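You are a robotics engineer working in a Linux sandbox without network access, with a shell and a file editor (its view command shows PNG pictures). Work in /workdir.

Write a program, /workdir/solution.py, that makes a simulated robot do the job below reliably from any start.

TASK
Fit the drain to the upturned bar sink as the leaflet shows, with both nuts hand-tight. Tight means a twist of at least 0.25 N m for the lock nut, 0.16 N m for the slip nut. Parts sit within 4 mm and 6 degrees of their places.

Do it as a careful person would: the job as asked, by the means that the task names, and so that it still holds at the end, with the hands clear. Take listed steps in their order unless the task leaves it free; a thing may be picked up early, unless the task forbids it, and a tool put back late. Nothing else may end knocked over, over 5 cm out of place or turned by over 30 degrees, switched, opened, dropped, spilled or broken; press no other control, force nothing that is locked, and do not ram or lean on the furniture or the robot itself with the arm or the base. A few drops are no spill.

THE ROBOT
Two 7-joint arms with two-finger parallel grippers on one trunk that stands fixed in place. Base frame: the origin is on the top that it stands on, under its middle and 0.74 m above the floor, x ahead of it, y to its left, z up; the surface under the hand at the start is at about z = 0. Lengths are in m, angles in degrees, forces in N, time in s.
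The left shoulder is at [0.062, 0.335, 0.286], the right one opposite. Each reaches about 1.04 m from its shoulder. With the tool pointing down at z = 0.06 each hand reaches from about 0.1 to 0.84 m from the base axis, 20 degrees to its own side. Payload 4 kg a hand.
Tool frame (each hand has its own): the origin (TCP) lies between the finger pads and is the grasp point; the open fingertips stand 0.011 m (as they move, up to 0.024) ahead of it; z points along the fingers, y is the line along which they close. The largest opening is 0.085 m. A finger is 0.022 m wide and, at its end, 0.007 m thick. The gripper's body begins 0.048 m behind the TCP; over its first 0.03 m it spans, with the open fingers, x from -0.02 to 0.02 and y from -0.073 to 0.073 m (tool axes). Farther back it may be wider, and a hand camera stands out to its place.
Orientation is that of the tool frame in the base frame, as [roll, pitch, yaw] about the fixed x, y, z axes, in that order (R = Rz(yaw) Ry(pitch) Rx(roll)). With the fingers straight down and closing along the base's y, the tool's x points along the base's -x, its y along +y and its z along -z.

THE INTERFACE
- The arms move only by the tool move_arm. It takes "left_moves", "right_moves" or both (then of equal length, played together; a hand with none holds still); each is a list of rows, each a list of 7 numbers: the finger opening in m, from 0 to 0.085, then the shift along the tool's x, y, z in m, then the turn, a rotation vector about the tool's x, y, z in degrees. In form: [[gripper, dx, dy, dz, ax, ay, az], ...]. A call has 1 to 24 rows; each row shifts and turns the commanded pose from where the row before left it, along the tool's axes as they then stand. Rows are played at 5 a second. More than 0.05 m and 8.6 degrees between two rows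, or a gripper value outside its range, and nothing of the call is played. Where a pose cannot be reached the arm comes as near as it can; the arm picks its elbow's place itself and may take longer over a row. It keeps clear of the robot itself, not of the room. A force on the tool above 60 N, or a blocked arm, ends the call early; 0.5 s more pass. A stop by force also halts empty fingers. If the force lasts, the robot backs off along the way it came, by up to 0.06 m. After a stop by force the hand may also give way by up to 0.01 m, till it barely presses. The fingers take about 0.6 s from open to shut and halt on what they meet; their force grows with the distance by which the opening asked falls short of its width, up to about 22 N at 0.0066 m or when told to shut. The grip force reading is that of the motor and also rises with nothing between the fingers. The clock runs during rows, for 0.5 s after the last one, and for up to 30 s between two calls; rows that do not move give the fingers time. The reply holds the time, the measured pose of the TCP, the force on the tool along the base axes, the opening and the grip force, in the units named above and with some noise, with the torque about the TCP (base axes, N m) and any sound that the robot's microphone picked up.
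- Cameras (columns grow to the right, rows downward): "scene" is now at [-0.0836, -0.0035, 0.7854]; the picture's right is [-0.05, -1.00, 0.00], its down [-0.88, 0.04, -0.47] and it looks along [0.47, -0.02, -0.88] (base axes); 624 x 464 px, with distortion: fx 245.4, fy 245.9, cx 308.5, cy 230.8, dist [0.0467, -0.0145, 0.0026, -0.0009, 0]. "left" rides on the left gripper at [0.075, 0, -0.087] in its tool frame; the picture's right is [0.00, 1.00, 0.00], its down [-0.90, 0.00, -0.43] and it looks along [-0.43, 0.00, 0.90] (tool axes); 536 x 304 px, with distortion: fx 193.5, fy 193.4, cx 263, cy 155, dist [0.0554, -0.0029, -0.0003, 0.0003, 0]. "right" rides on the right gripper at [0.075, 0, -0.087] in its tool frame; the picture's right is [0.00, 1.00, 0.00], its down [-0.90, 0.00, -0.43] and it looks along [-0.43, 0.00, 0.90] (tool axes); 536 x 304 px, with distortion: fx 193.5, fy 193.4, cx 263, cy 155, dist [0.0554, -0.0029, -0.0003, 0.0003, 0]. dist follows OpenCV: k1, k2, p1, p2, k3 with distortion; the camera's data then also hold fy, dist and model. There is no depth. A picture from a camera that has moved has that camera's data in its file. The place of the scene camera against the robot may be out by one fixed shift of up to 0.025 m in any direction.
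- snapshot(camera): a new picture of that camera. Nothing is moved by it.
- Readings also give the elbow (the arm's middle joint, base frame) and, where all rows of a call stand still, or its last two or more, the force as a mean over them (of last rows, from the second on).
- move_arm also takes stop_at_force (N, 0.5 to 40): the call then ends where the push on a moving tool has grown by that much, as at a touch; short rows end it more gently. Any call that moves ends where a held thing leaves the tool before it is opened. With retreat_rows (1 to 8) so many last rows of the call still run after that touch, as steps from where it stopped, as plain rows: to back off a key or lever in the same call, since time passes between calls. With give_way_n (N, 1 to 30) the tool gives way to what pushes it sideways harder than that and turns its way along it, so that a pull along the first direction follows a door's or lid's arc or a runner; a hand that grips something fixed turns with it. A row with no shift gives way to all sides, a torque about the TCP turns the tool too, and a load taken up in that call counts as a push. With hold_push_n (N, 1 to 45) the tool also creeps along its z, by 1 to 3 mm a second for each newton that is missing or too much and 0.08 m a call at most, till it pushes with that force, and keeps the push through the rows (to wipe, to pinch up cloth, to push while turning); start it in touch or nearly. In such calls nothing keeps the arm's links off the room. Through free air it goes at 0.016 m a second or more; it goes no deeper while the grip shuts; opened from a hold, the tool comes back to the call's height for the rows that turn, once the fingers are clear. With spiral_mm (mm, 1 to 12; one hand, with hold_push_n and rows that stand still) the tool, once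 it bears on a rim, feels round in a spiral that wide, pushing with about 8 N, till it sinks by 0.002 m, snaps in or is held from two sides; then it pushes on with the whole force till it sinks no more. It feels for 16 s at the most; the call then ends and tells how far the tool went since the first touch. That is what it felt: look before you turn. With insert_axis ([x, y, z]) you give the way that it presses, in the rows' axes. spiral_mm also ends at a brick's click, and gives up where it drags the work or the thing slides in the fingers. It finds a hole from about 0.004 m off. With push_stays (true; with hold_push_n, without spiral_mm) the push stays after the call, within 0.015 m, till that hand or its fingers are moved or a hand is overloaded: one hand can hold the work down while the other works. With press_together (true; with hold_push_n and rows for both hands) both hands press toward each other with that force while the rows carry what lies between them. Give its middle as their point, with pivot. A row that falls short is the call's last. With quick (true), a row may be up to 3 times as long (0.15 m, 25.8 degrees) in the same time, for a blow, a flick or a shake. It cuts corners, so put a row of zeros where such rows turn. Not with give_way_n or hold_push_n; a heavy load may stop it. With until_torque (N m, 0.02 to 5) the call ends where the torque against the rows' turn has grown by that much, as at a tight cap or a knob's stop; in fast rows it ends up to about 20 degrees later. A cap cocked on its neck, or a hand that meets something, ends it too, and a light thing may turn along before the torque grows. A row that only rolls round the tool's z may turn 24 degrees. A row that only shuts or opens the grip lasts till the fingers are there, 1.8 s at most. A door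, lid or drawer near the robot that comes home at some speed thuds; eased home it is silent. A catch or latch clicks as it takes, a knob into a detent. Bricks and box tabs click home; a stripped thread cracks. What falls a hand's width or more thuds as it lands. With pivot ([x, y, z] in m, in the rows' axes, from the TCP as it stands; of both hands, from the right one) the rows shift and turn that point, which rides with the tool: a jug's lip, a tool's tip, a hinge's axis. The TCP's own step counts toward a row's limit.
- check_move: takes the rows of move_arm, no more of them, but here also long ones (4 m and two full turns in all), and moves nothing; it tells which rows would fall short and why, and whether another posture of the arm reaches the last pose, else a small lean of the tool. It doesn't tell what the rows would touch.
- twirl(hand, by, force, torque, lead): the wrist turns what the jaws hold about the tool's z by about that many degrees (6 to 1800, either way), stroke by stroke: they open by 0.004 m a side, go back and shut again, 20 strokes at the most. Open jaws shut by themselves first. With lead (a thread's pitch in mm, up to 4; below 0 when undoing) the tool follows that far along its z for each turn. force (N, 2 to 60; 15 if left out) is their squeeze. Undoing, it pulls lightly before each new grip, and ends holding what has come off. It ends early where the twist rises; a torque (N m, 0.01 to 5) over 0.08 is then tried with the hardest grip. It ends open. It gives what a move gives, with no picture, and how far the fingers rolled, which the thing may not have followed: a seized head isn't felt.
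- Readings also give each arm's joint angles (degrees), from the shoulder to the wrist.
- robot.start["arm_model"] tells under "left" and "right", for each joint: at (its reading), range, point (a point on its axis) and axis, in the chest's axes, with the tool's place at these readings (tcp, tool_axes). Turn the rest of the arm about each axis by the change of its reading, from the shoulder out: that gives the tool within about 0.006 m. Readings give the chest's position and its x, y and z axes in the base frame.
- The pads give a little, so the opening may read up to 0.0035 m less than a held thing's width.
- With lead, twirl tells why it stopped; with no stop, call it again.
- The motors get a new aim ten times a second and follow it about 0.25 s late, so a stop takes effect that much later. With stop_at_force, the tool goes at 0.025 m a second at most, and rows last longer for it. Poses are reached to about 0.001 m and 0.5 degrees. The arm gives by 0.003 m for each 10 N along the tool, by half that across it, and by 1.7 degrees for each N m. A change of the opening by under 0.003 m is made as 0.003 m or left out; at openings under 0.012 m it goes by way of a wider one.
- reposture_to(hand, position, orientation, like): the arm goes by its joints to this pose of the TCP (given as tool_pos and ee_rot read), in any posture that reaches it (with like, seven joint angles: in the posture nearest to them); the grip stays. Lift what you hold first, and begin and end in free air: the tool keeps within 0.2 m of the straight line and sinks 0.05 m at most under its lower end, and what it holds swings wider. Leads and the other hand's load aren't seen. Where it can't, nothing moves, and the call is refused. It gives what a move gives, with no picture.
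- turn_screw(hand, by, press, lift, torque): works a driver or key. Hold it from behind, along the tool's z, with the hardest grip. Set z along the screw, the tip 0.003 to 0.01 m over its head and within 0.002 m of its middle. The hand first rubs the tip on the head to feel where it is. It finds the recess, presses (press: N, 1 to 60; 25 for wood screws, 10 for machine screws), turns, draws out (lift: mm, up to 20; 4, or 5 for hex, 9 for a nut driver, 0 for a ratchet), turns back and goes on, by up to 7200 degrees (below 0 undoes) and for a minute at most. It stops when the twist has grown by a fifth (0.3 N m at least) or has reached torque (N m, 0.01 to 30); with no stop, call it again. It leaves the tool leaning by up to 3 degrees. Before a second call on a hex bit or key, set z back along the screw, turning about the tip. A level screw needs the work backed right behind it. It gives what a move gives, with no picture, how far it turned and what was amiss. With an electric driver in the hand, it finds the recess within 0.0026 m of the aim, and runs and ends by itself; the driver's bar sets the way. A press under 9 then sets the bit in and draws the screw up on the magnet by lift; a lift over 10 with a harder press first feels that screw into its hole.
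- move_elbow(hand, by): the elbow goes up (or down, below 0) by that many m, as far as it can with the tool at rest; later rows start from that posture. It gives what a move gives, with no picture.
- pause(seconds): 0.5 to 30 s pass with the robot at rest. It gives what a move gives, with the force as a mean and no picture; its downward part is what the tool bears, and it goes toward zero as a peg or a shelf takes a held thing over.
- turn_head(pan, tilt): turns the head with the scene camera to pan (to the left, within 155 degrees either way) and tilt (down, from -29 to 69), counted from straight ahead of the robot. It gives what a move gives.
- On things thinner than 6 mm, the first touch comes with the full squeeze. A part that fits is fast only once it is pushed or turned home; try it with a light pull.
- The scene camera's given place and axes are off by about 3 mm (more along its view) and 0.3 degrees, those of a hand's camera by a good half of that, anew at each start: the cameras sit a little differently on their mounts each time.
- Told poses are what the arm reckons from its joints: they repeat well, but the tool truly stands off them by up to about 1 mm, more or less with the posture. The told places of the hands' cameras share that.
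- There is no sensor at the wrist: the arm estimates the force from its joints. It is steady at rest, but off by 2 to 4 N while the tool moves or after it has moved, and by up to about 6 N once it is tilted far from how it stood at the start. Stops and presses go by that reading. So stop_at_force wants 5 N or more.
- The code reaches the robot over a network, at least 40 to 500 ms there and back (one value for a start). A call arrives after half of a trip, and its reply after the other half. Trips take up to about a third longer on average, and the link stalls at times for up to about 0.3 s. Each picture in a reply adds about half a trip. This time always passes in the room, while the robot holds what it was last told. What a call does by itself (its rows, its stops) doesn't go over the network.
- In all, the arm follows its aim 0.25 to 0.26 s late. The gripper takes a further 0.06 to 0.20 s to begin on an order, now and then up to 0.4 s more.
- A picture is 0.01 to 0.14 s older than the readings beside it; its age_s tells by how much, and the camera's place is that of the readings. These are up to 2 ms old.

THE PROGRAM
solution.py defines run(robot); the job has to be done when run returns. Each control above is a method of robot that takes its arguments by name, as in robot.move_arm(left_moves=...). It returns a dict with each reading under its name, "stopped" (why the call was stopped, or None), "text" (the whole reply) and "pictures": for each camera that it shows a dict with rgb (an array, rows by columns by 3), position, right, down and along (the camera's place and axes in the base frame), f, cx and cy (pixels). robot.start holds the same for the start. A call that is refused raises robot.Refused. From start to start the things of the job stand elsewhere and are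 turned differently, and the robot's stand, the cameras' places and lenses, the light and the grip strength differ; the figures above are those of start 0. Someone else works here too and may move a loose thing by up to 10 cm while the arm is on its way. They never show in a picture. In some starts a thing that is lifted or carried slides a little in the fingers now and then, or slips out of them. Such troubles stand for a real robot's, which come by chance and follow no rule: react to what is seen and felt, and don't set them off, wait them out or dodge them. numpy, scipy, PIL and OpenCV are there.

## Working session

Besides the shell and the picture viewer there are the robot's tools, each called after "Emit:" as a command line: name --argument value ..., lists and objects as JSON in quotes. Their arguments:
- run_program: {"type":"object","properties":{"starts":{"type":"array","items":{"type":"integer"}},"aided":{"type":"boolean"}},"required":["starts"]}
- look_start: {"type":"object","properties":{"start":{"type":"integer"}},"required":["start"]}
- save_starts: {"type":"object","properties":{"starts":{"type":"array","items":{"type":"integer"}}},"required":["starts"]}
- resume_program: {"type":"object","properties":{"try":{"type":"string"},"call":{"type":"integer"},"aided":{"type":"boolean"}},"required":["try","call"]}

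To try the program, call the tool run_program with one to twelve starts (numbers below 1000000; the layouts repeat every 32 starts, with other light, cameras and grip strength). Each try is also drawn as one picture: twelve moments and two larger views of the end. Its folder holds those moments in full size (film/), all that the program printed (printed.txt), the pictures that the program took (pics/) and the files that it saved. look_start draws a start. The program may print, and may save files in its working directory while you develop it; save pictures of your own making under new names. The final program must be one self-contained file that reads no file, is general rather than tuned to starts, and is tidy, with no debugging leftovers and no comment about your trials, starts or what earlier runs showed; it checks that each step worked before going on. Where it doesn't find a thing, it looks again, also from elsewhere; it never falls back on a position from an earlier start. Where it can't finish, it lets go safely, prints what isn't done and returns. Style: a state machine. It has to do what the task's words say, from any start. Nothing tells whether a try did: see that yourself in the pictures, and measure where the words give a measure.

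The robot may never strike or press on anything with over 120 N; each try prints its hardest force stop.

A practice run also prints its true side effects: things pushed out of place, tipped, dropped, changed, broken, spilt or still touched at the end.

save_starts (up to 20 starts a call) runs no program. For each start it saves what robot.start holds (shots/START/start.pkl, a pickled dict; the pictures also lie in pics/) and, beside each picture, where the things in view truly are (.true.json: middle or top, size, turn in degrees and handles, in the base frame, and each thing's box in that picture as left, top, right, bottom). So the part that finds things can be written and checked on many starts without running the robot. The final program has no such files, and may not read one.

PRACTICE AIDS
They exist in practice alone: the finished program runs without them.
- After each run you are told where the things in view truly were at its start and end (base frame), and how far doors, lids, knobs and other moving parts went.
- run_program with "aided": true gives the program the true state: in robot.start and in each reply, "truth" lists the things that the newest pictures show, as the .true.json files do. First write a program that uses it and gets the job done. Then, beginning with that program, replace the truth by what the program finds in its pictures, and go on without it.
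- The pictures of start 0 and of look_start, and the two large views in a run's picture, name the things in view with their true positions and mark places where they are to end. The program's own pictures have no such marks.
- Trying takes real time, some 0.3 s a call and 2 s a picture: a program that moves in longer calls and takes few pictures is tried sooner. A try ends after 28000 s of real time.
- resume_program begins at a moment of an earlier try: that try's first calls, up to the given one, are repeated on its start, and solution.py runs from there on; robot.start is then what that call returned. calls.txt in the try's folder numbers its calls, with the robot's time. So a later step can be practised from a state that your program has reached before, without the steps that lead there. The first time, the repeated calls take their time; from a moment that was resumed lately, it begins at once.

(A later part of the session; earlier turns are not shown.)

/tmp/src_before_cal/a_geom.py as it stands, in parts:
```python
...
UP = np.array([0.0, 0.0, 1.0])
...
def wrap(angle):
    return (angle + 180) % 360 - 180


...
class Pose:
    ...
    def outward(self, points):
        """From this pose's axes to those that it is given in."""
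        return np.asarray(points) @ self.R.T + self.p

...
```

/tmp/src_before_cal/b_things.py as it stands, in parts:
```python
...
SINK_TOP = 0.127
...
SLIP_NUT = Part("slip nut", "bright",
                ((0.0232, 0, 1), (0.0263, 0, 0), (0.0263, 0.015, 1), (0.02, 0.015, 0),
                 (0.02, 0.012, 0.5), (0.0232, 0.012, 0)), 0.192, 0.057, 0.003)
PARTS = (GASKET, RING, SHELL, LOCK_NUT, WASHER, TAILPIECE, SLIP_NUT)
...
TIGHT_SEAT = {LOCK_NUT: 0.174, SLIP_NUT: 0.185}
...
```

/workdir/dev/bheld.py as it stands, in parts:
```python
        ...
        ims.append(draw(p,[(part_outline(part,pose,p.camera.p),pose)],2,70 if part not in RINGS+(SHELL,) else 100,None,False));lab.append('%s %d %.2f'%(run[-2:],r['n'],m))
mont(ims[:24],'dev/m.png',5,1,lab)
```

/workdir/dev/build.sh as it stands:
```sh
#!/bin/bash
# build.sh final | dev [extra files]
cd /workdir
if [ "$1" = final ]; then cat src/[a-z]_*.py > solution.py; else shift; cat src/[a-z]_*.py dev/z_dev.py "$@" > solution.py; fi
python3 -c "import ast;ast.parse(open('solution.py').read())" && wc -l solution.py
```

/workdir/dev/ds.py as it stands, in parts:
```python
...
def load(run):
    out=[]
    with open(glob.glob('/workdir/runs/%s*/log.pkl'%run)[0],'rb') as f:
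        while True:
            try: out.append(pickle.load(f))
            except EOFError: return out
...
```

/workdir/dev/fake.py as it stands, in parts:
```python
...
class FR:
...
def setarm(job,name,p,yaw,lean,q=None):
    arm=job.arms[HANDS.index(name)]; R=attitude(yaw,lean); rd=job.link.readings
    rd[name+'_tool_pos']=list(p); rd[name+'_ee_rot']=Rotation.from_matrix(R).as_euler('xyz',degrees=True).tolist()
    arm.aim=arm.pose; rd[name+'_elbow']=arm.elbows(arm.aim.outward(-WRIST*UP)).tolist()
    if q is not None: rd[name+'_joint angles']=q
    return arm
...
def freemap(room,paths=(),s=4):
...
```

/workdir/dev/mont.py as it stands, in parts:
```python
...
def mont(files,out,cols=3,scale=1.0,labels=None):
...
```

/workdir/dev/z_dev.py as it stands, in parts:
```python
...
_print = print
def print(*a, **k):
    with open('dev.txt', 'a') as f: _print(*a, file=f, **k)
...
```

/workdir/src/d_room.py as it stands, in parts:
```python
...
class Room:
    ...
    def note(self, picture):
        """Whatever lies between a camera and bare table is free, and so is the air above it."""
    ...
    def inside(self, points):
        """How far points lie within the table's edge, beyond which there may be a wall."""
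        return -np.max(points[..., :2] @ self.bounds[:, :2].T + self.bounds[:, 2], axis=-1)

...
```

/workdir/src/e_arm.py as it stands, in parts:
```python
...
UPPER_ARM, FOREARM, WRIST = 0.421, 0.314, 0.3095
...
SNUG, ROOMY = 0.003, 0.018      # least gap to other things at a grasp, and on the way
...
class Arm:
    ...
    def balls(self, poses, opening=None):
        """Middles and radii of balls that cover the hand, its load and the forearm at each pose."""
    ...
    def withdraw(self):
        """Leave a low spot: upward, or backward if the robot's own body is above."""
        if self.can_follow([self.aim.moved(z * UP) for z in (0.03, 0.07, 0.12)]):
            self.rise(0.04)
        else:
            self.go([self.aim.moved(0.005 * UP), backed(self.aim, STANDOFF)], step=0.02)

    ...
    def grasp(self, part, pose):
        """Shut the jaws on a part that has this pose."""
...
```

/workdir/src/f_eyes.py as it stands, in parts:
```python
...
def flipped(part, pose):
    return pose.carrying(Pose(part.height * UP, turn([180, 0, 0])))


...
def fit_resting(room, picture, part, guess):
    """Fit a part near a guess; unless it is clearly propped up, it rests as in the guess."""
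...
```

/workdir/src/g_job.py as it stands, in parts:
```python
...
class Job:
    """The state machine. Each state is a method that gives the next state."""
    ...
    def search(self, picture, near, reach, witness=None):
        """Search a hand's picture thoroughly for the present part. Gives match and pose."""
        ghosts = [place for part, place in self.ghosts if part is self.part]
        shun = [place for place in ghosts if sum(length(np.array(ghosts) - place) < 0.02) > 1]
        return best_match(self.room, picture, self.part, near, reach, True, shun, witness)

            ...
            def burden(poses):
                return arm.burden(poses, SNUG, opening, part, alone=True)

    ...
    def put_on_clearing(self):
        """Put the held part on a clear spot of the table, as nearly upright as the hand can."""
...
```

View /workdir/runs/094_start108/film/10_733s.png

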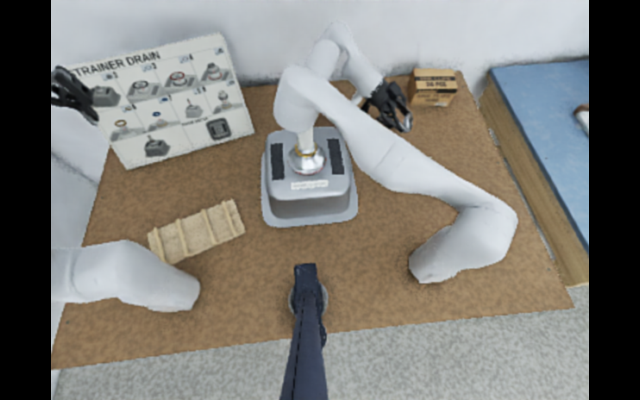

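```bash
cd /workdir/dev; cat x11.py; echo ----; cat x13.py; echo ----; cat fake.py; echo ---; cat plan.py
```

```text
DROPS = {}
def dev_main(job):
    skip_to(job, SLIP_NUT)
    job.run()
----
DROPS = {}
def dev_main(job):
    skip_to(job, SHELL)
    job.run()
----
from ds import *
S0=pickle.load(open('/workdir/shots/0/start.pkl','rb'))
class FR:
    class Refused(Exception): pass
    def __init__(s): s.start=dict(S0)
def setarm(job,name,p,yaw,lean,q=None):
    arm=job.arms[HANDS.index(name)]; R=attitude(yaw,lean); rd=job.link.readings
    rd[name+'_tool_pos']=list(p); rd[name+'_ee_rot']=Rotation.from_matrix(R).as_euler('xyz',degrees=True).tolist()
    arm.aim=arm.pose; rd[name+'_elbow']=arm.elbows(arm.aim.outward(-WRIST*UP)).tolist()
    if q is not None: rd[name+'_joint angles']=q
    return arm
def replay(run,upto):
    job=Job(FR()); room=job.room; L=[r for r in load(run) if r['n']<=upto]
    r=L[-1]; room.sink=Pose(*r['sink']); room.fitted={NAMES[k]:v for k,v in r['fitted'].items()}
    T={}
    for r in L: T.update(r['truth'])
    for p in PARTS:
        if p not in room.fitted and p.name in T: room.loose[p]=Pose(np.array(T[p.name]['centre'])-p.height/2*UP,np.eye(3))
    for r in L:
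        if r['state'] in('survey','find','pick','check'): room.note(rpic(r))
    return job,T
def freemap(room,paths=(),s=4):
    ims=[]
    for k in range(len(room.free)):
        im=np.dstack([np.where(room.leeway[k]>0,255,0)]*3).astype(np.uint8); im[room.inside(room.cells)<0]=(120,60,60)
        im=cv2.resize(im[::-1,::-1],None,fx=s,fy=s,interpolation=0)
        for path,c in paths:
            for p in path:
                i,j=(p[:2]-room.CORNER)/room.CELL
                cv2.circle(im,(int((159.5-j)*s),int((127.5-i)*s)),2,c,-1)
        ims.append(im)
    return ims
---
from fake import *
import copy
def follow(self,poses,*a,**k):
    for pose in poses:
        tw=self.polar(pose)[3]; q=self.joints; w=self.sense*q[6]; q[6]=self.sense*(w+wrap(tw-w)); self.link.readings[self.name+'_joint angles']=q.tolist()
    pose=poses[-1]; rd=self.link.readings; rd[self.name+'_tool_pos']=pose.p.tolist(); rd[self.name+'_ee_rot']=Rotation.from_matrix(pose.R).as_euler('xyz',degrees=True).tolist()
    self.aim=pose; rd[self.name+'_elbow']=self.elbows(pose.outward(-WRIST*UP)).tolist()
Arm.follow=follow; Arm.can_follow=lambda s,p:True; Arm.straighten=lambda s:None
def trial(job,part,place):
    room=job.room; pose=Pose(place,np.eye(3)); room.loose[part]=pose; stage='look'
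    try:
        poses=[p for more in (0,.07,.2) for p in views(place,0.29+more,(25,10,0))]
        costs=[room.behind_sink(place+circle(0.04,0),eye).sum()+120*(length(eye-place)-0.29) for eye in (p.outward(CAMERA) for p in poses)]
        goals=job.choose(poses,lambda arm:costs,None,opening=WIDEST); job.arm.travel(goals,opening=WIDEST)
        stage='grasps'; opening=min(part.width+0.022,WIDEST)
        for k in range(6):
            goals=[backed(g,STANDOFF) for g in job.grasps(opening)]; arm=job.arm
            job.attempts.append((part,backed(goals[0],-STANDOFF)))
            try: goal=arm.travel(goals,opening=WIDEST); break
            except NoWay:
                if k==5: stage='way in'; raise
        arm.go([backed(goal,-STANDOFF)]); job.link.readings[arm.name+'_opening']=part.width; arm.grasp(part,pose); del room.loose[part]; arm.withdraw()
        stage='carry'
        if awkward(part,arm.slant): raise NoWay('awkward')
        job.carry(); return 'ok' if k==0 else 'ok later'
    except NoWay as e:
        if stage!='carry': return stage
        try: job.put_on_clearing(); return 'aside '+str(e)[:12]
        except NoWay: return 'STUCK '+str(e)[:12]
if __name__=='__main__':
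    rng=np.random.default_rng(int(sys.argv[2])); N=int(sys.argv[1])
    for run in sys.argv[3:]:
        L=load(run); upto=[r['n'] for r in L if r['part']=='lock shell'][0]
        base,T=replay(run,upto); st=pickle.load(open('/workdir/shots/%d/start.pkl'%(int(run[9:])%32),'rb')); base.room.pan=st['head pan, tilt'][0]
        T0=truth(int(run[9:])); base.link.readings={k:v for k,v in base.link.readings.items() if k!='pictures'}; base.link.robot=None
        for p in PARTS[2:]:
            t=T0.get(p.name) or T0.get('flanged '+p.name) or T.get(p.name)
            if t: base.room.loose[p]=Pose(np.array([*t['centre'][:2],0.]),np.eye(3))
        base.arms[0].room=base.arms[1].room=base.room
        for a,s in zip(base.arms,(1,-1)): setarm(base,a.name,a.shoulder*[1,1,0]+[0.2,0.2*s,0.38],45*s,0,[0]*7)
        C=Counter(); t0=time.time()
        for i in range(N):
            job=copy.deepcopy(base,{id(p):p for p in PARTS}); part=PARTS[2+i%5]; room=job.room
            for p in PARTS[:PARTS.index(part)]: room.fitted[p]=TIGHT_SEAT.get(p,p.seat); job.tight.add(p); room.loose.pop(p,None)
            if part not in room.loose: continue
            at=room.loose.pop(part).p
            for _ in range(50):
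                place=at+rng.uniform(0.04,float(os.environ.get('R',0.1)))*heading(rng.uniform(0,360))
                if room.gaps(place[None]+0.01*UP).min()>part.radius+0.02 and room.inside(place)>0.06 and room.beside_sink(place)>part.radius+0.04 and room.unknown(place[None,None],np.zeros(1))[0,0]>part.radius+0.01: break
            r=trial(job,part,place); C[r]+=1
            if r[:2]!='ok': print('  ',part.name,np.round(place,3),r,job.arm.name,np.round(job.arm.aim.p,3),round(job.arm.aim.yaw),round(job.arm.aim.lean))
        print(run,dict(C),'%.0fs'%(time.time()-t0),flush=True)
```

```bash
cd /workdir; sed -n 120,216p src/b_things.py; sed -n 1,125p src/c_vision.py
```

```text
@dataclass
class Outline:
    """Points on visible edges, in the thing's own frame."""
    points: np.ndarray
    tangents: np.ndarray
    falls: np.ndarray   # the way across the edge in which the tint gets weaker
    free: np.ndarray    # true where the edge borders on whatever lies behind the thing
    tint: str           # that sets the thing off from what lies behind it

    def only(self, keep):
        return Outline(self.points[keep], self.tangents[keep], self.falls[keep], self.free[keep], self.tint)


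def part_outline(part, pose, eye, others=(), spacing=0.003):
    """The edges of a part that show from eye; others are (part, pose) that may hide it."""
    origin = pose.inward(eye)
    points, tangents = [], []
    for (r0, z0, _), (r1, z1, _) in zip(part.profile, np.roll(part.profile, -1, axis=0)):
        angles = np.arange(0, 2 * np.pi, spacing / r0)
        spokes = np.column_stack([np.cos(angles), np.sin(angles), 0 * angles])
        points.append(r0 * spokes + z0 * UP)
        tangents.append(np.cross(UP, spokes))
        if abs(z1 - z0) < spacing:
            continue
        cosine = (r0 + (r1 - r0) / (z1 - z0) * (origin[2] - z0)) / (length(origin[:2]) + 1e-9)
        for side in (-1, 1) if abs(cosine) < 1 else ():
            spoke = heading(bearing(origin) + side * np.degrees(np.arccos(cosine)))
            start, run = r0 * spoke + z0 * UP, (r1 - r0) * spoke + (z1 - z0) * UP
            shares = np.arange(spacing / 2, length(run), spacing)[:, None] / length(run)
            points.append(start + shares * run)
            tangents.append(np.tile(unit(run), (len(shares), 1)))
    points, tangents = np.vstack(points), np.vstack(tangents)
    rays = points - origin
    across = unit(np.cross(rays, tangents))
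    sides = np.vstack([rays - 1e-4 * across, rays + 1e-4 * across])
    depth, tone = cast(part, origin, sides)
    tone = np.abs(tone) if pose.axis[2] < 0 else np.maximum(tone, 0)
    tint = part.tint
    if on_side(pose):       # its faces are lit differently, and steel mirrors the table
        tone, tint = np.ceil(tone), "grey" if tint == "bright" and not on_sink(pose) else tint
    for other, at in others:
        hidden = cast(other, at.inward(eye), sides @ pose.R.T @ at.R)[0] < 0.995 * depth
        depth[hidden], tone[hidden] = np.inf, 0.0
    (depth_a, depth_b), (tone_a, tone_b) = depth.reshape(2, -1), tone.reshape(2, -1)
    keep = np.abs(np.minimum(depth_a, depth_b) - 1) * length(rays) < 0.004
    keep &= np.abs(tone_a - tone_b) > 0.3
    falls = across * np.sign(tone_a - tone_b)[:, None]
    return Outline(points, tangents, falls, np.isinf(np.maximum(depth_a, depth_b)), tint).only(keep)


def pad_outline(sink, eye, others=(), spacing=0.004):
    """The edges of the sink's two pads; the sink's x runs from the outlet to a pad."""
    rows = []
    for side in (-1, 1):
        for x, fall in zip(PAD_SPAN, (-1, 1)):
            rows += [(side * x, y, 0.0008, 0, 1, 0, side * fall, 0, 0)
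                     for y in np.arange(0.004 - PAD_HALF, PAD_HALF - 0.003, 1.5 * spacing)]
        for end in (-1, 1):
            rows += [(side * x, end * PAD_HALF, 0.0008, 1, 0, 0, 0, end, 0)
                     for x in np.arange(PAD_SPAN[0] + 0.003, PAD_SPAN[1] - 0.002, spacing / 2)]
    points, tangents, falls = np.hsplit(np.array(rows, float), 3)
    keep = np.ones(len(points), bool)
    for other, at in others:
        keep &= cast(other, at.inward(eye), (sink.outward(points) - eye) @ at.R)[0] > 1
    return Outline(points, tangents, falls, np.ones(len(points), bool), "dark").only(keep)


# ---------------------------------------------------------------------------- the gripper

WIDEST = 0.085
PAD_WIDTH = 0.022
PALM = -0.048
CAMERA = np.array([0.075, 0.0, -0.087])
CAMERA_VIEW = unit(np.array([-0.43, 0.0, 0.90]))


def fingertip(opening):
    """How far the fingertips stand ahead of the TCP."""
    return np.interp(opening, [0, 0.02, 0.034, 0.044, 0.058, 0.07, 0.085],
                     [0.024, 0.0243, 0.0232, 0.0222, 0.0195, 0.0165, 0.011])


def gripper_blocks(opening):
    """Corners of the convex blocks of the fingers, knuckles and palm, in the tool frame."""
    tip, inner = fingertip(opening), opening / 2
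    knuckle = 0.056 + 0.2 * opening
    slices = (((0.011, inner, inner + 0.007, tip), (0.012, inner, inner + 0.015, tip - 0.02),
               (0.013, inner, inner + 0.018, tip - 0.04)),
              ((0.02, inner, inner + 0.024, tip - 0.04), (0.02, 0.01, knuckle, tip - 0.066),
               (0.02, 0.01, knuckle, -0.078)),
              ((0.02, 0, 0.04, PALM), (0.036, 0, 0.04, -0.08)))
    return [np.array([(sx * x, side * y, z) for x, y0, y1, z in block
                      for sx in (-1, 1) for y in (y0, y1)])
            for block in slices for side in (-1, 1)]


# ---------------------------------------------------------------------------- pictures

TABLE_COLOUR = np.array([1.25, 1.0, 0.74], np.float32)     # where grey has equal channels


class Picture:
    """A colour-balanced picture and its camera. mount corrects the camera's told place."""

    def __init__(self, data, mount, hand=None, opening=None):
        self.told = Pose(np.array(data["position"], float),
                         np.column_stack([data[k] for k in ("right", "down", "along")]))
        self.focal = np.array([data["f"], data.get("fy", data["f"])])
        self.middle = np.array([data["cx"], data["cy"]])
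        self.lens = np.array(data.get("dist", np.zeros(5)), float)
        self.hand, self.opening = hand, opening
        self.remount(mount)
        self.size = np.array(data["rgb"].shape[1::-1])
        self.cover = np.zeros(data["rgb"].shape[:2], np.uint8)      # 1 gripper, 2 border
        if hand is not None:
            for block in gripper_blocks(opening):
                corners = self.pixels(hand.outward(block), clip=False).round().astype(np.int32)
                cv2.fillConvexPoly(self.cover, cv2.convexHull(corners), 1)
            self.cover = cv2.dilate(self.cover, np.ones((5, 5), np.uint8))
        self.cover = np.pad(self.cover[3:-3, 3:-3], 3, constant_values=2)
        self.balance(data["rgb"].astype(np.float32) + 1)
        self.slopes = {}

    def remount(self, mount):
        self.camera = self.told.carrying(Pose(mount[:3], turn(mount[3:])))

    def balance(self, rgb):
        """Scale the colours by the table's, and note where the bare table shows."""
        soft = cv2.blur(rgb, (3, 3))
        red, blue = np.log(soft[..., 0] / soft[..., 1]), np.log(soft[..., 2] / soft[..., 1])
        brown = (red > 0.1) & (red < 0.45) & (blue < -0.15) & (blue > -0.55) & (soft[..., 1] > 45)
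        table = np.median(soft[brown], axis=0) if brown.mean() > 0.02 else 115 * TABLE_COLOUR
        self.colour = rgb * (TABLE_COLOUR / table)
        self.table = ((np.abs(red - np.log(table[0] / table[1])) < 0.075)
                      & (np.abs(blue - np.log(table[2] / table[1])) < 0.12)
                      & (np.abs(np.log(soft[..., 1] / table[1])) < 0.45))

    def pixels(self, points, clip=True):
        local = self.camera.inward(points)
        depth = np.maximum(local[..., 2], 1e-3)
        x, y = local[..., 0] / depth, local[..., 1] / depth
        r2 = np.minimum(x * x + y * y, 3.0)
        k1, k2, p1, p2, k3 = self.lens
        scale = 1 + r2 * (k1 + r2 * (k2 + r2 * k3)) + 2 * (p1 * y + p2 * x) * (r2 < 3)
        uv = np.stack([x * scale + p2 * r2, y * scale + p1 * r2], -1) * self.focal + self.middle
        return np.clip(uv, 0, self.size - 1) if clip else uv

    def at(self, image, uv):
        index = (uv + 0.5).astype(np.intp)
        return image[index[..., 1], index[..., 0]]

    def sees(self, points, uv=None):
        """Which points are in the picture and not behind the gripper."""
        cover = self.at(self.cover, self.pixels(points) if uv is None else uv)
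        if self.hand is None:
            return cover == 0
        between_jaws = np.abs((points - self.hand.p) @ self.hand.R[:, 1]) < self.opening / 2
        return cover <= between_jaws

    def shows_table(self, points):
        """Whether bare table shows where these points would be."""
        return np.mean(self.sees(points) & self.at(self.table, self.pixels(points))) > 0.8

    def bare(self, strict):
        """Where the table shows in whole patches; with strict, not printed card of its colour."""
        bare, size = self.table & (self.cover == 0), 5
        if strict:
            shade = cv2.GaussianBlur(np.log(self.colour[..., 1]), (0, 0), 1.0)
            bare &= np.hypot(*np.gradient(shade)) < 0.06
            size = 11 if self.hand is None else 25
        return cv2.morphologyEx(bare.astype(np.uint8), cv2.MORPH_OPEN, np.ones((size, size), np.uint8)) > 0

    def ground(self, z, step):
        """Points on the level z, one for each step x step pixels."""
        uv = np.mgrid[2:self.size[0] - 2:step, 2:self.size[1] - 2:step].reshape(2, -1).T
        uv = uv[self.at(self.cover, uv) == 0]
        matrix = np.array([[self.focal[0], 0, self.middle[0]], [0, self.focal[1], self.middle[1]],
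                           [0, 0, 1]])
        flat = cv2.undistortPoints(uv[:, None].astype(float), matrix, self.lens)[:, 0]
        rays = np.column_stack([flat, np.ones(len(flat))]) @ self.camera.R.T
        rays = rays[unit(rays)[:, 2] < -0.3]
        return self.camera.p + rays * ((z - self.camera.p[2]) / rays[:, 2:])

    def tinted(self, tint):
        return self.colour @ np.array(TINTS[tint][0], np.float32)

    def slope(self, tint):
        """Per pixel, the way in which the tint falls off: a vector of length 0 to 1."""
        if tint not in self.slopes:
            field = cv2.GaussianBlur(np.maximum(self.tinted(tint), TINTS[tint][1]), (0, 0), 0.8)
            fall = -np.dstack(np.gradient(field)[::-1])
            weak = 0.05 if tint in ("bright", "dark", "light") else 0.02
            self.slopes[tint] = fall / np.hypot(length(fall), weak)[..., None]
        return self.slopes[tint]

    def trace(self, outline, pose):
        """An outline's pixels, and its normals toward the weaker tint."""
        uv, along, across = (self.pixels(pose.outward(outline.points + 1e-4 * step), clip=False)
                             for step in (0, outline.tangents, outline.falls))
        normals = unit(along - uv) @ np.array([[0.0, 1.0], [-1.0, 0.0]])
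        return uv, normals * np.sign(np.sum(normals * (across - uv), axis=1))[:, None]

    def amid_table(self, outline, pose):
        """Whether bare table shows along most of an outline."""
        uv, normals = self.trace(outline.only(outline.free & self.sees(pose.outward(outline.points))), pose)
        return self.at(self.table, np.clip(uv + 4 * normals, 0, self.size - 1)).sum() > 0.6 * len(uv)

    def match(self, outline, pose, shifts=np.zeros((1, 3)), either=False):
        """How well the outline lies on edges, from 0 to 1, for each shift of the pose.

        With either, a border against the background may be darker or brighter."""
        if len(outline.points) < 8:
            return np.zeros(len(shifts))
        points = pose.outward(outline.points) + shifts[:, None]
        uv, normals = self.pixels(points), self.trace(outline, pose)[1]
        agree = np.zeros(uv.shape[:2])
        for name, own in ((outline.tint, outline.free), ("light", ~outline.free)):
            agree[:, own] = np.sum(self.at(self.slope(name), uv[:, own]) * normals[own], axis=-1)
        agree = np.where(outline.free & either, np.abs(agree), agree)
        seen = self.sees(points, uv)
        return np.sum(agree * seen, axis=1) / np.maximum(seen.sum(axis=1), 0.5 * len(normals))
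```

```bash
cd /workdir/dev; cat > x14.py <<'E'
from plan import *
job=Job(FR()); room=job.room; room.pan=-2
room.sink=Pose(np.array([0.36,-0.03,SINK_TOP]),np.eye(3))
for p in PARTS[:-1]: room.fitted[p]=TIGHT_SEAT.get(p,p.seat); job.tight.add(p)
F=sorted(glob.glob('/workdir/runs/094_start108/pics/*.png'))
for f in F:
    if '000_' in f: continue
    p=pic(f)
    room.note(p)
print(np.round(room.bounds,3))
p=pic(F[-1]); 
pose=flipped(SLIP_NUT,Pose(np.array([0.455,-0.332,0.0]),np.eye(3)))
m,pose=fit_resting(room,p,SLIP_NUT,pose); print(m,pose.p,pose.axis)
setarm(job,'left',[0.2,0.55,0.38],45,0,[0]*7)
arm=setarm(job,'right',p.hand.p,45,60,[0]*7); job.arm=arm
job.link.readings['right_opening']=0.057; arm.grasp(SLIP_NUT,pose); print(arm.slant); arm.withdraw()
ch=Job.choose
def choose(self,poses,*a,**k):
    g=ch(self,poses,*a,**k)
    for x in g:
        pts,r=arm.balls([x]); print(np.round(x.p,3),round(wrap(x.yaw)),round(x.lean),'wrist',np.round(x.outward(-WRIST*UP),3),'edge %.3f'%np.min(room.inside(pts)-r),'cost %.1f'%arm.burden([x],SNUG)[0])
    return g
Job.choose=choose
f0=Arm.follow
def fol(self,poses,*a,**k):
    for x in poses:
        pts,r=arm.balls([x]); print('   go',np.round(x.p,3),round(wrap(x.yaw)),round(x.lean),'wrist',np.round(x.outward(-WRIST*UP),3),'edge %.3f'%np.min(room.inside(pts)-r))
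    return f0(self,poses,*a,**k)
Arm.follow=fol
job.put_on_clearing()
mont(freemap(room,s=3),'dev/m.png',3,1,['%d'%k for k in range(5)])
E
python3 x14.py
```

```text
[[ 0.949 -0.316 -0.897]
 [-0.     1.    -0.625]
 [ 1.    -0.    -0.8  ]
 [ 0.832  0.555 -0.763]
 [-1.    -0.    -0.09 ]
 [-1.    -0.008 -0.092]
 [-0.11  -0.994 -0.767]
 [-0.707 -0.707 -0.53 ]
 [-0.    -1.    -0.788]
 [ 0.033 -0.999 -0.797]
 [-0.999  0.053 -0.107]
 [-0.707  0.707 -0.486]]
0.47811893622019064 [ 0.45256161 -0.33375948  0.01982203] [-0.17287741  0.02125909 -0.98471389]
-113.7864185393901
[ 0.482 -0.351  0.044] 60 -57 wrist [ 0.612 -0.126  0.212] edge 0.138 cost 0.0
[ 0.482 -0.388  0.044] 60 -57 wrist [ 0.612 -0.163  0.212] edge 0.138 cost 0.0
[ 0.519 -0.351  0.044] 60 -57 wrist [ 0.649 -0.126  0.212] edge 0.101 cost 0.0
[ 0.374 -0.356  0.044] 30 -57 wrist [ 0.599 -0.226  0.212] edge 0.150 cost 0.0
[ 0.438 -0.339  0.044] -90 -57 wrist [ 0.437 -0.598  0.212] edge 0.135 cost 0.0
[ 0.475 -0.376  0.044] -90 -57 wrist [ 0.475 -0.636  0.212] edge 0.096 cost 0.0
[ 0.376 -0.288  0.044] 0 -57 wrist [ 0.636 -0.288  0.212] edge 0.114 cost 0.0
[ 0.431 -0.337  0.044] -120 -57 wrist [ 0.301 -0.562  0.212] edge 0.168 cost 0.0
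   go [ 0.444 -0.343  0.087] 45 60 wrist [ 0.255 -0.532  0.242] edge 0.173
   go [ 0.444 -0.343  0.112] 45 60 wrist [ 0.255 -0.532  0.267] edge 0.191
   go [ 0.456 -0.355  0.11 ] 46 52 wrist [ 0.287 -0.53   0.302] edge 0.207
   go [ 0.465 -0.368  0.108] 47 43 wrist [ 0.321 -0.523  0.333] edge 0.213
   go [ 0.473 -0.381  0.106] 48 35 wrist [ 0.354 -0.513  0.36 ] edge 0.223
   go [ 0.478 -0.393  0.104] 49 27 wrist [ 0.388 -0.498  0.381] edge 0.237
   go [ 0.483 -0.404  0.102] 50 18 wrist [ 0.421 -0.479  0.396] edge 0.247
   go [ 0.486 -0.413  0.1  ] 51 10 wrist [ 0.453 -0.455  0.405] edge 0.238
   go [ 0.488 -0.42   0.098] 52 1 wrist [ 0.484 -0.427  0.407] edge 0.228
   go [ 0.49  -0.424  0.096] 54 -7 wrist [ 0.512 -0.395  0.403] edge 0.213
   go [ 0.491 -0.425  0.094] 55 -15 wrist [ 0.538 -0.358  0.393] edge 0.201
   go [ 0.49  -0.42   0.092] 56 -24 wrist [ 0.56  -0.318  0.376] edge 0.190
   go [ 0.49  -0.412  0.09 ] 57 -32 wrist [ 0.579 -0.275  0.353] edge 0.170
   go [ 0.488 -0.397  0.088] 58 -40 wrist [ 0.595 -0.228  0.324] edge 0.155
   go [ 0.486 -0.377  0.086] 59 -49 wrist [ 0.605 -0.178  0.29 ] edge 0.144
   go [ 0.482 -0.351  0.084] 60 -57 wrist [ 0.612 -0.126  0.252] edge 0.138
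   go [ 0.482 -0.351  0.084] 60 -57 wrist [ 0.612 -0.126  0.252] edge 0.138
   go [ 0.482 -0.351  0.043] 60 -57 wrist [ 0.612 -0.126  0.211] edge 0.138
   go [ 0.482 -0.351  0.043] 60 -57 wrist [ 0.612 -0.126  0.211] edge 0.138
   go [ 0.513 -0.296  0.084] 60 -57 wrist [ 0.643 -0.071  0.252] edge 0.107
```

```bash
cd /workdir; cat > dev/x15.py <<'E'
def run(robot):
    s = robot.start
    _print(s.get('text'))
    for k in ('right_tool_pos', 'right_ee_rot', 'right_elbow', 'right_joint angles'): _print(k, s.get(k))
E
dev/build.sh dev dev/x15.py
```

```text
2238 solution.py
```

Emit:
resume_program --try "094_start108" --call 394

```text
start 108: the program ran to its end; ended at 714 s after 0 calls; force stops 0; side effects: drain slip nut is still touched; picture: runs/095_start108/film.png
truly, at the start (base frame, m): rubber gasket middle [0.197, 0.367, 0.02], turned -71.0 degrees; friction ring middle [0.242, 0.239, 0.019], turned -71.0 degrees; lock shell middle [0.321, -0.311, 0.021], turned 180.0 degrees; tailpiece washer middle [0.277, -0.428, 0.006], turned -65.0 degrees; flanged tailpiece middle [0.409, -0.435, 0.038], turned -175.0 degrees; lock nut middle [0.195, -0.313, 0.005], turned -111.0 degrees; slip nut middle [0.267, -0.544, 0.008], turned 149.0 degrees; bar sink middle [0.36, -0.03, 0.097], turned -90.0 degrees; sink clip carton middle [0.68, -0.51, 0.04], turned -97.0 degrees
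truly, at the end (base frame, m): friction ring middle [0.359, -0.03, 0.131], turned -9.0 degrees; lock shell middle [0.36, -0.03, 0.153], turned 177.0 degrees; tailpiece washer middle [0.36, -0.029, 0.196], turned -60.0 degrees; flanged tailpiece middle [0.36, -0.03, 0.233], turned -172.0 degrees; lock nut middle [0.36, -0.03, 0.178], turned -133.0 degrees; slip nut middle [0.481, -0.357, 0.068], turned -31.0 degrees; sink clip carton middle [0.68, -0.51, 0.04], turned -97.0 degrees; bar sink middle [0.36, -0.03, 0.097], turned -90.0 degrees; seal rest middle [0.219, 0.305, 0.009], turned -70.0 degrees; drain leaflet middle [0.606, 0.364, 0.133], turned -74.0 degrees
clock: 714.0
left_tool_pos: [0.3006, 0.3948, 0.3804]
left_ee_rot: [-179.9, 0.0, 14.9]
left_wrist_force: [0.4, 1.3, 0.0]
left_moment: [-0.36, 0.02, -0.06]
left_opening: 0.0853
left_grasp_force: 0.0
left_joint angles: [-5.0, -9.2, 8.2, 101.2, 1.5, 87.9, -1.8]
left_elbow: [-0.0071, 0.3301, 0.701]
right_tool_pos: [0.49, -0.3419, 0.0742]
right_ee_rot: [178.9, 54.6, 58.9]
right_wrist_force: [0.0, 2.4, 0.1]
right_moment: [-0.09, -0.21, 0.24]
right_opening: 0.0581
right_grasp_force: 30.3
right_joint angles: [48.5, 77.5, 63.9, 74.7, 163.7, -85.8, -113.6]
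right_elbow: [0.3399, -0.027, 0.3711]
right joints allow a turn about the tool's z of: [90.0, -290.0]
the right forearm leant on something, up to 66 N
chest position: [0.0001, -0.0, 0.2857]
chest axes: [[1.0, 0.0, 0.0], [0.0, 1.0, 0.0], [0.0, 0.0, 1.0]]
head pan, tilt: [-6.2, 64.1]
hardest press of base, trunk or arm so far: 65 N
stops so far: 1
stopped in row 6 (right hand): the arm was blocked (forearm on something outside); the commanded pose is now the measured one
right_tool_pos [0.49, -0.3419, 0.0742]
right_ee_rot [178.9, 54.6, 58.9]
right_elbow [0.3399, -0.027, 0.3711]
right_joint angles [48.5, 77.5, 63.9, 74.7, 163.7, -85.8, -113.6]
```

```bash
cd /workdir/dev; cat > x16.py <<'E'
import glob,re,numpy as np,pickle
S0=pickle.load(open('/workdir/shots/0/start.pkl','rb'))
for k,v in S0['arm_model']['right'].items(): print(k,np.round(v,3).tolist())
Q=[]
for f in sorted(glob.glob('/workdir/runs/*/dev.txt')):
    for l in open(f):
        m=re.search(r'(\d+) (left|right) travel (\[.*?\]) yaw (\S+) lean (\S+) q (\[.*\])',l)
        if m:
            q=eval(m.group(6)); Q.append(q)
            if q[5]<15 or abs(q[4])>120: print(f.split('/')[3],l.strip())
Q=np.array(Q); print(len(Q)); print(np.percentile(Q,[0,1,5,50,95,99,100],axis=0))
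E
python3 x16.py | cut -c1-400 | tail -60
```

```text
at [71.56, -12.06, 37.41, 90.92, 7.38, 98.61, 146.31]
range [[-175.0, 175.0], [-126.0, 126.0], [-175.0, 175.0], [2.0, 145.0], [-175.0, 175.0], [-117.0, 117.0], [-175.0, 175.0]]
point [[0.06, -0.33, -0.128], [0.065, -0.332, 0.0], [0.057, -0.375, 0.206], [0.04, -0.412, 0.412], [0.208, -0.292, 0.444], [0.295, -0.234, 0.46], [0.295, -0.234, 0.293]]
axis [[0.0, 0.0, 1.0], [-0.949, 0.316, 0.0], [0.066, 0.198, -0.978], [-0.566, 0.815, 0.127], [-0.823, -0.548, -0.15], [-0.554, 0.832, -0.0], [-0.0, -0.0, 1.0]]Traceback (most recent call last):
  File "/workdir/dev/x16.py", line 3, in <module>
    for k,v in S0['arm_model']['right'].items(): print(k,np.round(v,3).tolist())
                                                         ~~~~~~~~^^^^^
    return _wrapfunc(a, 'round', decimals=decimals, out=out)
    return _wrapit(obj, method, *args, **kwds)
    result = getattr(arr, method)(*args, **kwds)
numpy._core._exceptions._UFuncOutputCastingError: Cannot cast ufunc 'multiply' output from dtype('float64') to dtype('bool') with casting rule 'same_kind'
```

Emit:
resume_program --try "094_start108" --call 372

```text
start 108: the program ran to its end; ended at 670 s after 0 calls; force stops 0; side effects: none; picture: runs/096_start108/film.png
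truly, at the start (base frame, m): rubber gasket middle [0.197, 0.367, 0.02], turned -71.0 degrees; friction ring middle [0.242, 0.239, 0.019], turned -71.0 degrees; lock shell middle [0.321, -0.311, 0.021], turned 180.0 degrees; tailpiece washer middle [0.277, -0.428, 0.006], turned -65.0 degrees; flanged tailpiece middle [0.409, -0.435, 0.038], turned -175.0 degrees; lock nut middle [0.195, -0.313, 0.005], turned -111.0 degrees; slip nut middle [0.267, -0.544, 0.008], turned 149.0 degrees; bar sink middle [0.36, -0.03, 0.097], turned -90.0 degrees; sink clip carton middle [0.68, -0.51, 0.04], turned -97.0 degrees
truly, at the end (base frame, m): 
clock: 669.8
left_tool_pos: [0.3006, 0.3948, 0.3804]
left_ee_rot: [-179.9, 0.0, 14.9]
left_wrist_force: [1.0, 0.5, -0.7]
left_mean force: [0.96, 0.45, -0.77]
left_moment: [-0.26, 0.07, -0.08]
left_opening: 0.0853
left_grasp_force: 0.0
left_joint angles: [-5.0, -9.2, 8.2, 101.2, 1.5, 87.9, -1.8]
left_elbow: [-0.0069, 0.33, 0.701]
right_tool_pos: [0.4361, -0.2934, 0.1087]
right_ee_rot: [166.4, -34.6, -36.6]
right_wrist_force: [-0.6, 1.1, -0.5]
right_mean force: [-0.6, 1.07, -0.47]
right_moment: [0.0, -0.11, 0.06]
right_opening: 0.0853
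right_grasp_force: 0.0
right_joint angles: [43.0, 31.5, 11.1, 125.4, 54.2, 39.5, -121.8]
right_elbow: [0.2262, -0.183, 0.6441]
right joints allow a turn about the tool's z of: [180.0, -310.0]
chest position: [0.0001, -0.0, 0.2857]
chest axes: [[1.0, 0.0, 0.0], [0.0, 1.0, 0.0], [0.0, 0.0, 1.0]]
head pan, tilt: [-6.2, 64.1]
right_tool_pos [0.4361, -0.2934, 0.1087]
right_ee_rot [166.4, -34.6, -36.6]
right_elbow [0.2262, -0.183, 0.6441]
right_joint angles [43.0, 31.5, 11.1, 125.4, 54.2, 39.5, -121.8]
```

```bash
cd /workdir/dev; sed -i 's/^for k,v in S0.*$/print({k:v for k,v in S0["arm_model"]["left"].items() if k not in ("at","range")})/' x16.py; python3 x16.py | cut -c1-600 | tail -50
```

```text
{'point': [[0.06, 0.33, -0.1283], [0.0625, 0.3348, 0.0], [0.1536, 0.2952, 0.1856], [0.2374, 0.2454, 0.3721], [0.3831, 0.0968, 0.3847], [0.4593, 0.0234, 0.3906], [0.4592, 0.0231, 0.2232]], 'axis': [[0.0, 0.0, -1.0], [0.4564, 0.8898, 0.0], [0.4194, -0.2151, 0.882], [0.6905, 0.7063, -0.1561], [0.7201, -0.6917, 0.0557], [0.6928, 0.7212, -0.0006], [0.0003, -0.0011, -1.0]], 'slides': [False, False, False, False, False, False, False], 'tcp': [0.4592, 0.0229, 0.0811], 'tool_axes': [[-1.0, 0.0003, -0.0003], [0.0003, 1.0, -0.0011], [0.0003, -0.0011, -1.0]]}
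035_start16 276 left travel [ 0.532 -0.189  0.077] yaw -75 lean 65 q [34, 58, 2, 101, -129, 52, 164]
035_start19 491 left travel [ 0.206 -0.261  0.088] yaw -45 lean 60 q [91, 52, -7, 115, 122, 57, -163]
037_start12 388 right travel [ 0.57  -0.194  0.088] yaw 45 lean 60 q [-3, 50, 8, 130, -124, 65, 175]
041_start29 55 right travel [ 0.431 -0.482  0.06 ] yaw 30 lean 60 q [-103, 77, -56, 129, -30, 6, 134]
041_start29 79 right travel [ 0.362 -0.544  0.06 ] yaw 15 lean 60 q [-122, 79, -57, 134, -43, 2, 150]
046_start28 330 right travel [ 0.544 -0.223  0.087] yaw 60 lean 75 q [-66, 92, -65, 117, -31, 8, 137]
049_start48 442 right travel [ 0.608 -0.124  0.076] yaw 40 lean 60 q [17, 53, 17, 126, -141, 66, 166]
049_start48 502 right travel [ 0.608 -0.125  0.075] yaw 43 lean 60 q [17, 53, 19, 124, -136, 67, 164]
049_start48 566 right travel [ 0.617 -0.116  0.087] yaw -135 lean -50 q [8, 45, 3, 118, -127, 39, -21]
049_start48 615 right travel [ 0.609 -0.124  0.077] yaw 47 lean 60 q [4, 52, 4, 122, -131, 58, 172]
049_start48 619 right travel [ 0.609 -0.124  0.075] yaw 47 lean 60 q [6, 52, 6, 122, -131, 60, 171]
049_start48 714 right travel [ 0.609 -0.123  0.075] yaw 48 lean 60 q [4, 52, 4, 121, -129, 58, 172]
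049_start48 794 right travel [ 0.61  -0.124  0.077] yaw 50 lean 60 q [-33, 67, -49, 118, 26, -25, 44]
053_start50 331 left travel [ 0.099 -0.14   0.083] yaw -105 lean 40 q [42, 44, -40, 134, -7, -24, 46]
053_start54 337 left travel [ 0.216 -0.418  0.072] yaw -90 lean 66 q [60, 63, -18, 95, 20, -39, 9]
053_start54 391 left travel [ 0.127 -0.123  0.083] yaw -105 lean 40 q [35, 44, -43, 136, -4, -22, 48]
053_start62 347 right travel [ 0.487 -0.439  0.083] yaw 30 lean 40 q [-75, 51, -52, 128, -33, 0, 104]
053_start64 320 right travel [ 0.52  -0.291  0.083] yaw -45 lean 40 q [59, 45, 43, 123, 50, 13, -122]
085_start67 291 right travel [ 0.289 -0.692  0.083] yaw -15 lean 40 q [-120, 52, -54, 131, -36, -4, 106]
085_start70 302 left travel [ 0.089 -0.147  0.083] yaw -105 lean 40 q [82, 35, 11, 135, -135, 36, 162]
085_start72 306 right travel [ 0.277 -0.699  0.083] yaw -15 lean 40 q [-122, 50, -52, 130, -14, 0, 86]
091_start78 294 right travel [ 0.399 -0.475  0.083] yaw 30 lean 40 q [-87, 45, -44, 134, -60, 12, 143]
091_start82 306 left travel [ 0.265 -0.456  0.075] yaw -60 lean 65 q [89, 64, 12, 84, -30, -31, 4]
091_start82 363 left travel [ 0.101 -0.141  0.083] yaw -105 lean 40 q [42, 44, -40, 134, -6, -24, 45]
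091_start83 278 right travel [ 0.499 -0.321  0.088] yaw -45 lean 60 q [82, 73, 66, 132, 24, -2, -116]
091_start86 341 left travel [ 0.126 -0.123  0.083] yaw -105 lean 40 q [70, 35, 6, 137, -130, 37, 166]
5839
[[-143.    -42.   -118.     26.   -141.    -39.   -176.  ]
 [ -91.    -21.    -20.     48.38  -46.     34.   -116.  ]
 [ -59.    -10.    -17.     58.    -22.     39.    -84.  ]
 [  29.     19.     -1.     96.      0.     68.      0.  ]
 [  82.     52.     17.    130.     22.     92.     86.  ]
 [ 122.     62.     20.    137.     58.     95.    132.86]
 [ 156.     92.     66.    143.    122.    112.    176.  ]]
```

Emit:
resume_program --try "094_start108" --call 379

```text
start 108: the program ran to its end; ended at 686 s after 0 calls; force stops 0; side effects: none; picture: runs/097_start108/film.png
truly, at the start (base frame, m): rubber gasket middle [0.197, 0.367, 0.02], turned -71.0 degrees; friction ring middle [0.242, 0.239, 0.019], turned -71.0 degrees; lock shell middle [0.321, -0.311, 0.021], turned 180.0 degrees; tailpiece washer middle [0.277, -0.428, 0.006], turned -65.0 degrees; flanged tailpiece middle [0.409, -0.435, 0.038], turned -175.0 degrees; lock nut middle [0.195, -0.313, 0.005], turned -111.0 degrees; slip nut middle [0.267, -0.544, 0.008], turned 149.0 degrees; bar sink middle [0.36, -0.03, 0.097], turned -90.0 degrees; sink clip carton middle [0.68, -0.51, 0.04], turned -97.0 degrees
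truly, at the end (base frame, m): 
clock: 685.7
left_tool_pos: [0.3006, 0.3948, 0.3805]
left_ee_rot: [-179.9, 0.0, 14.9]
left_wrist_force: [0.7, 0.8, -0.9]
left_mean force: [0.74, 0.73, -0.86]
left_moment: [-0.31, 0.05, -0.07]
left_opening: 0.0853
left_grasp_force: 0.0
left_joint angles: [-5.0, -9.2, 8.2, 101.2, 1.5, 87.9, -1.8]
left_elbow: [-0.0069, 0.33, 0.701]
right_tool_pos: [0.3976, -0.3891, 0.059]
right_ee_rot: [180.0, -60.0, 45.0]
right_wrist_force: [-1.6, -0.6, -0.9]
right_mean force: [-1.63, -0.58, -0.89]
right_moment: [0.14, -0.27, 0.12]
right_opening: 0.0853
right_grasp_force: 0.0
right_joint angles: [-96.6, 75.0, -52.3, 133.7, 149.0, -9.7, -38.6]
right_elbow: [0.0062, -0.732, 0.3991]
right joints allow a turn about the tool's z of: [180.0, -240.0]
chest position: [0.0001, -0.0, 0.2857]
chest axes: [[1.0, 0.0, 0.0], [0.0, 1.0, 0.0], [0.0, 0.0, 1.0]]
head pan, tilt: [-6.2, 64.1]
right_tool_pos [0.3976, -0.3891, 0.059]
right_ee_rot [180.0, -60.0, 45.0]
right_elbow [0.0062, -0.732, 0.3991]
right_joint angles [-96.6, 75.0, -52.3, 133.7, 149.0, -9.7, -38.6]
```

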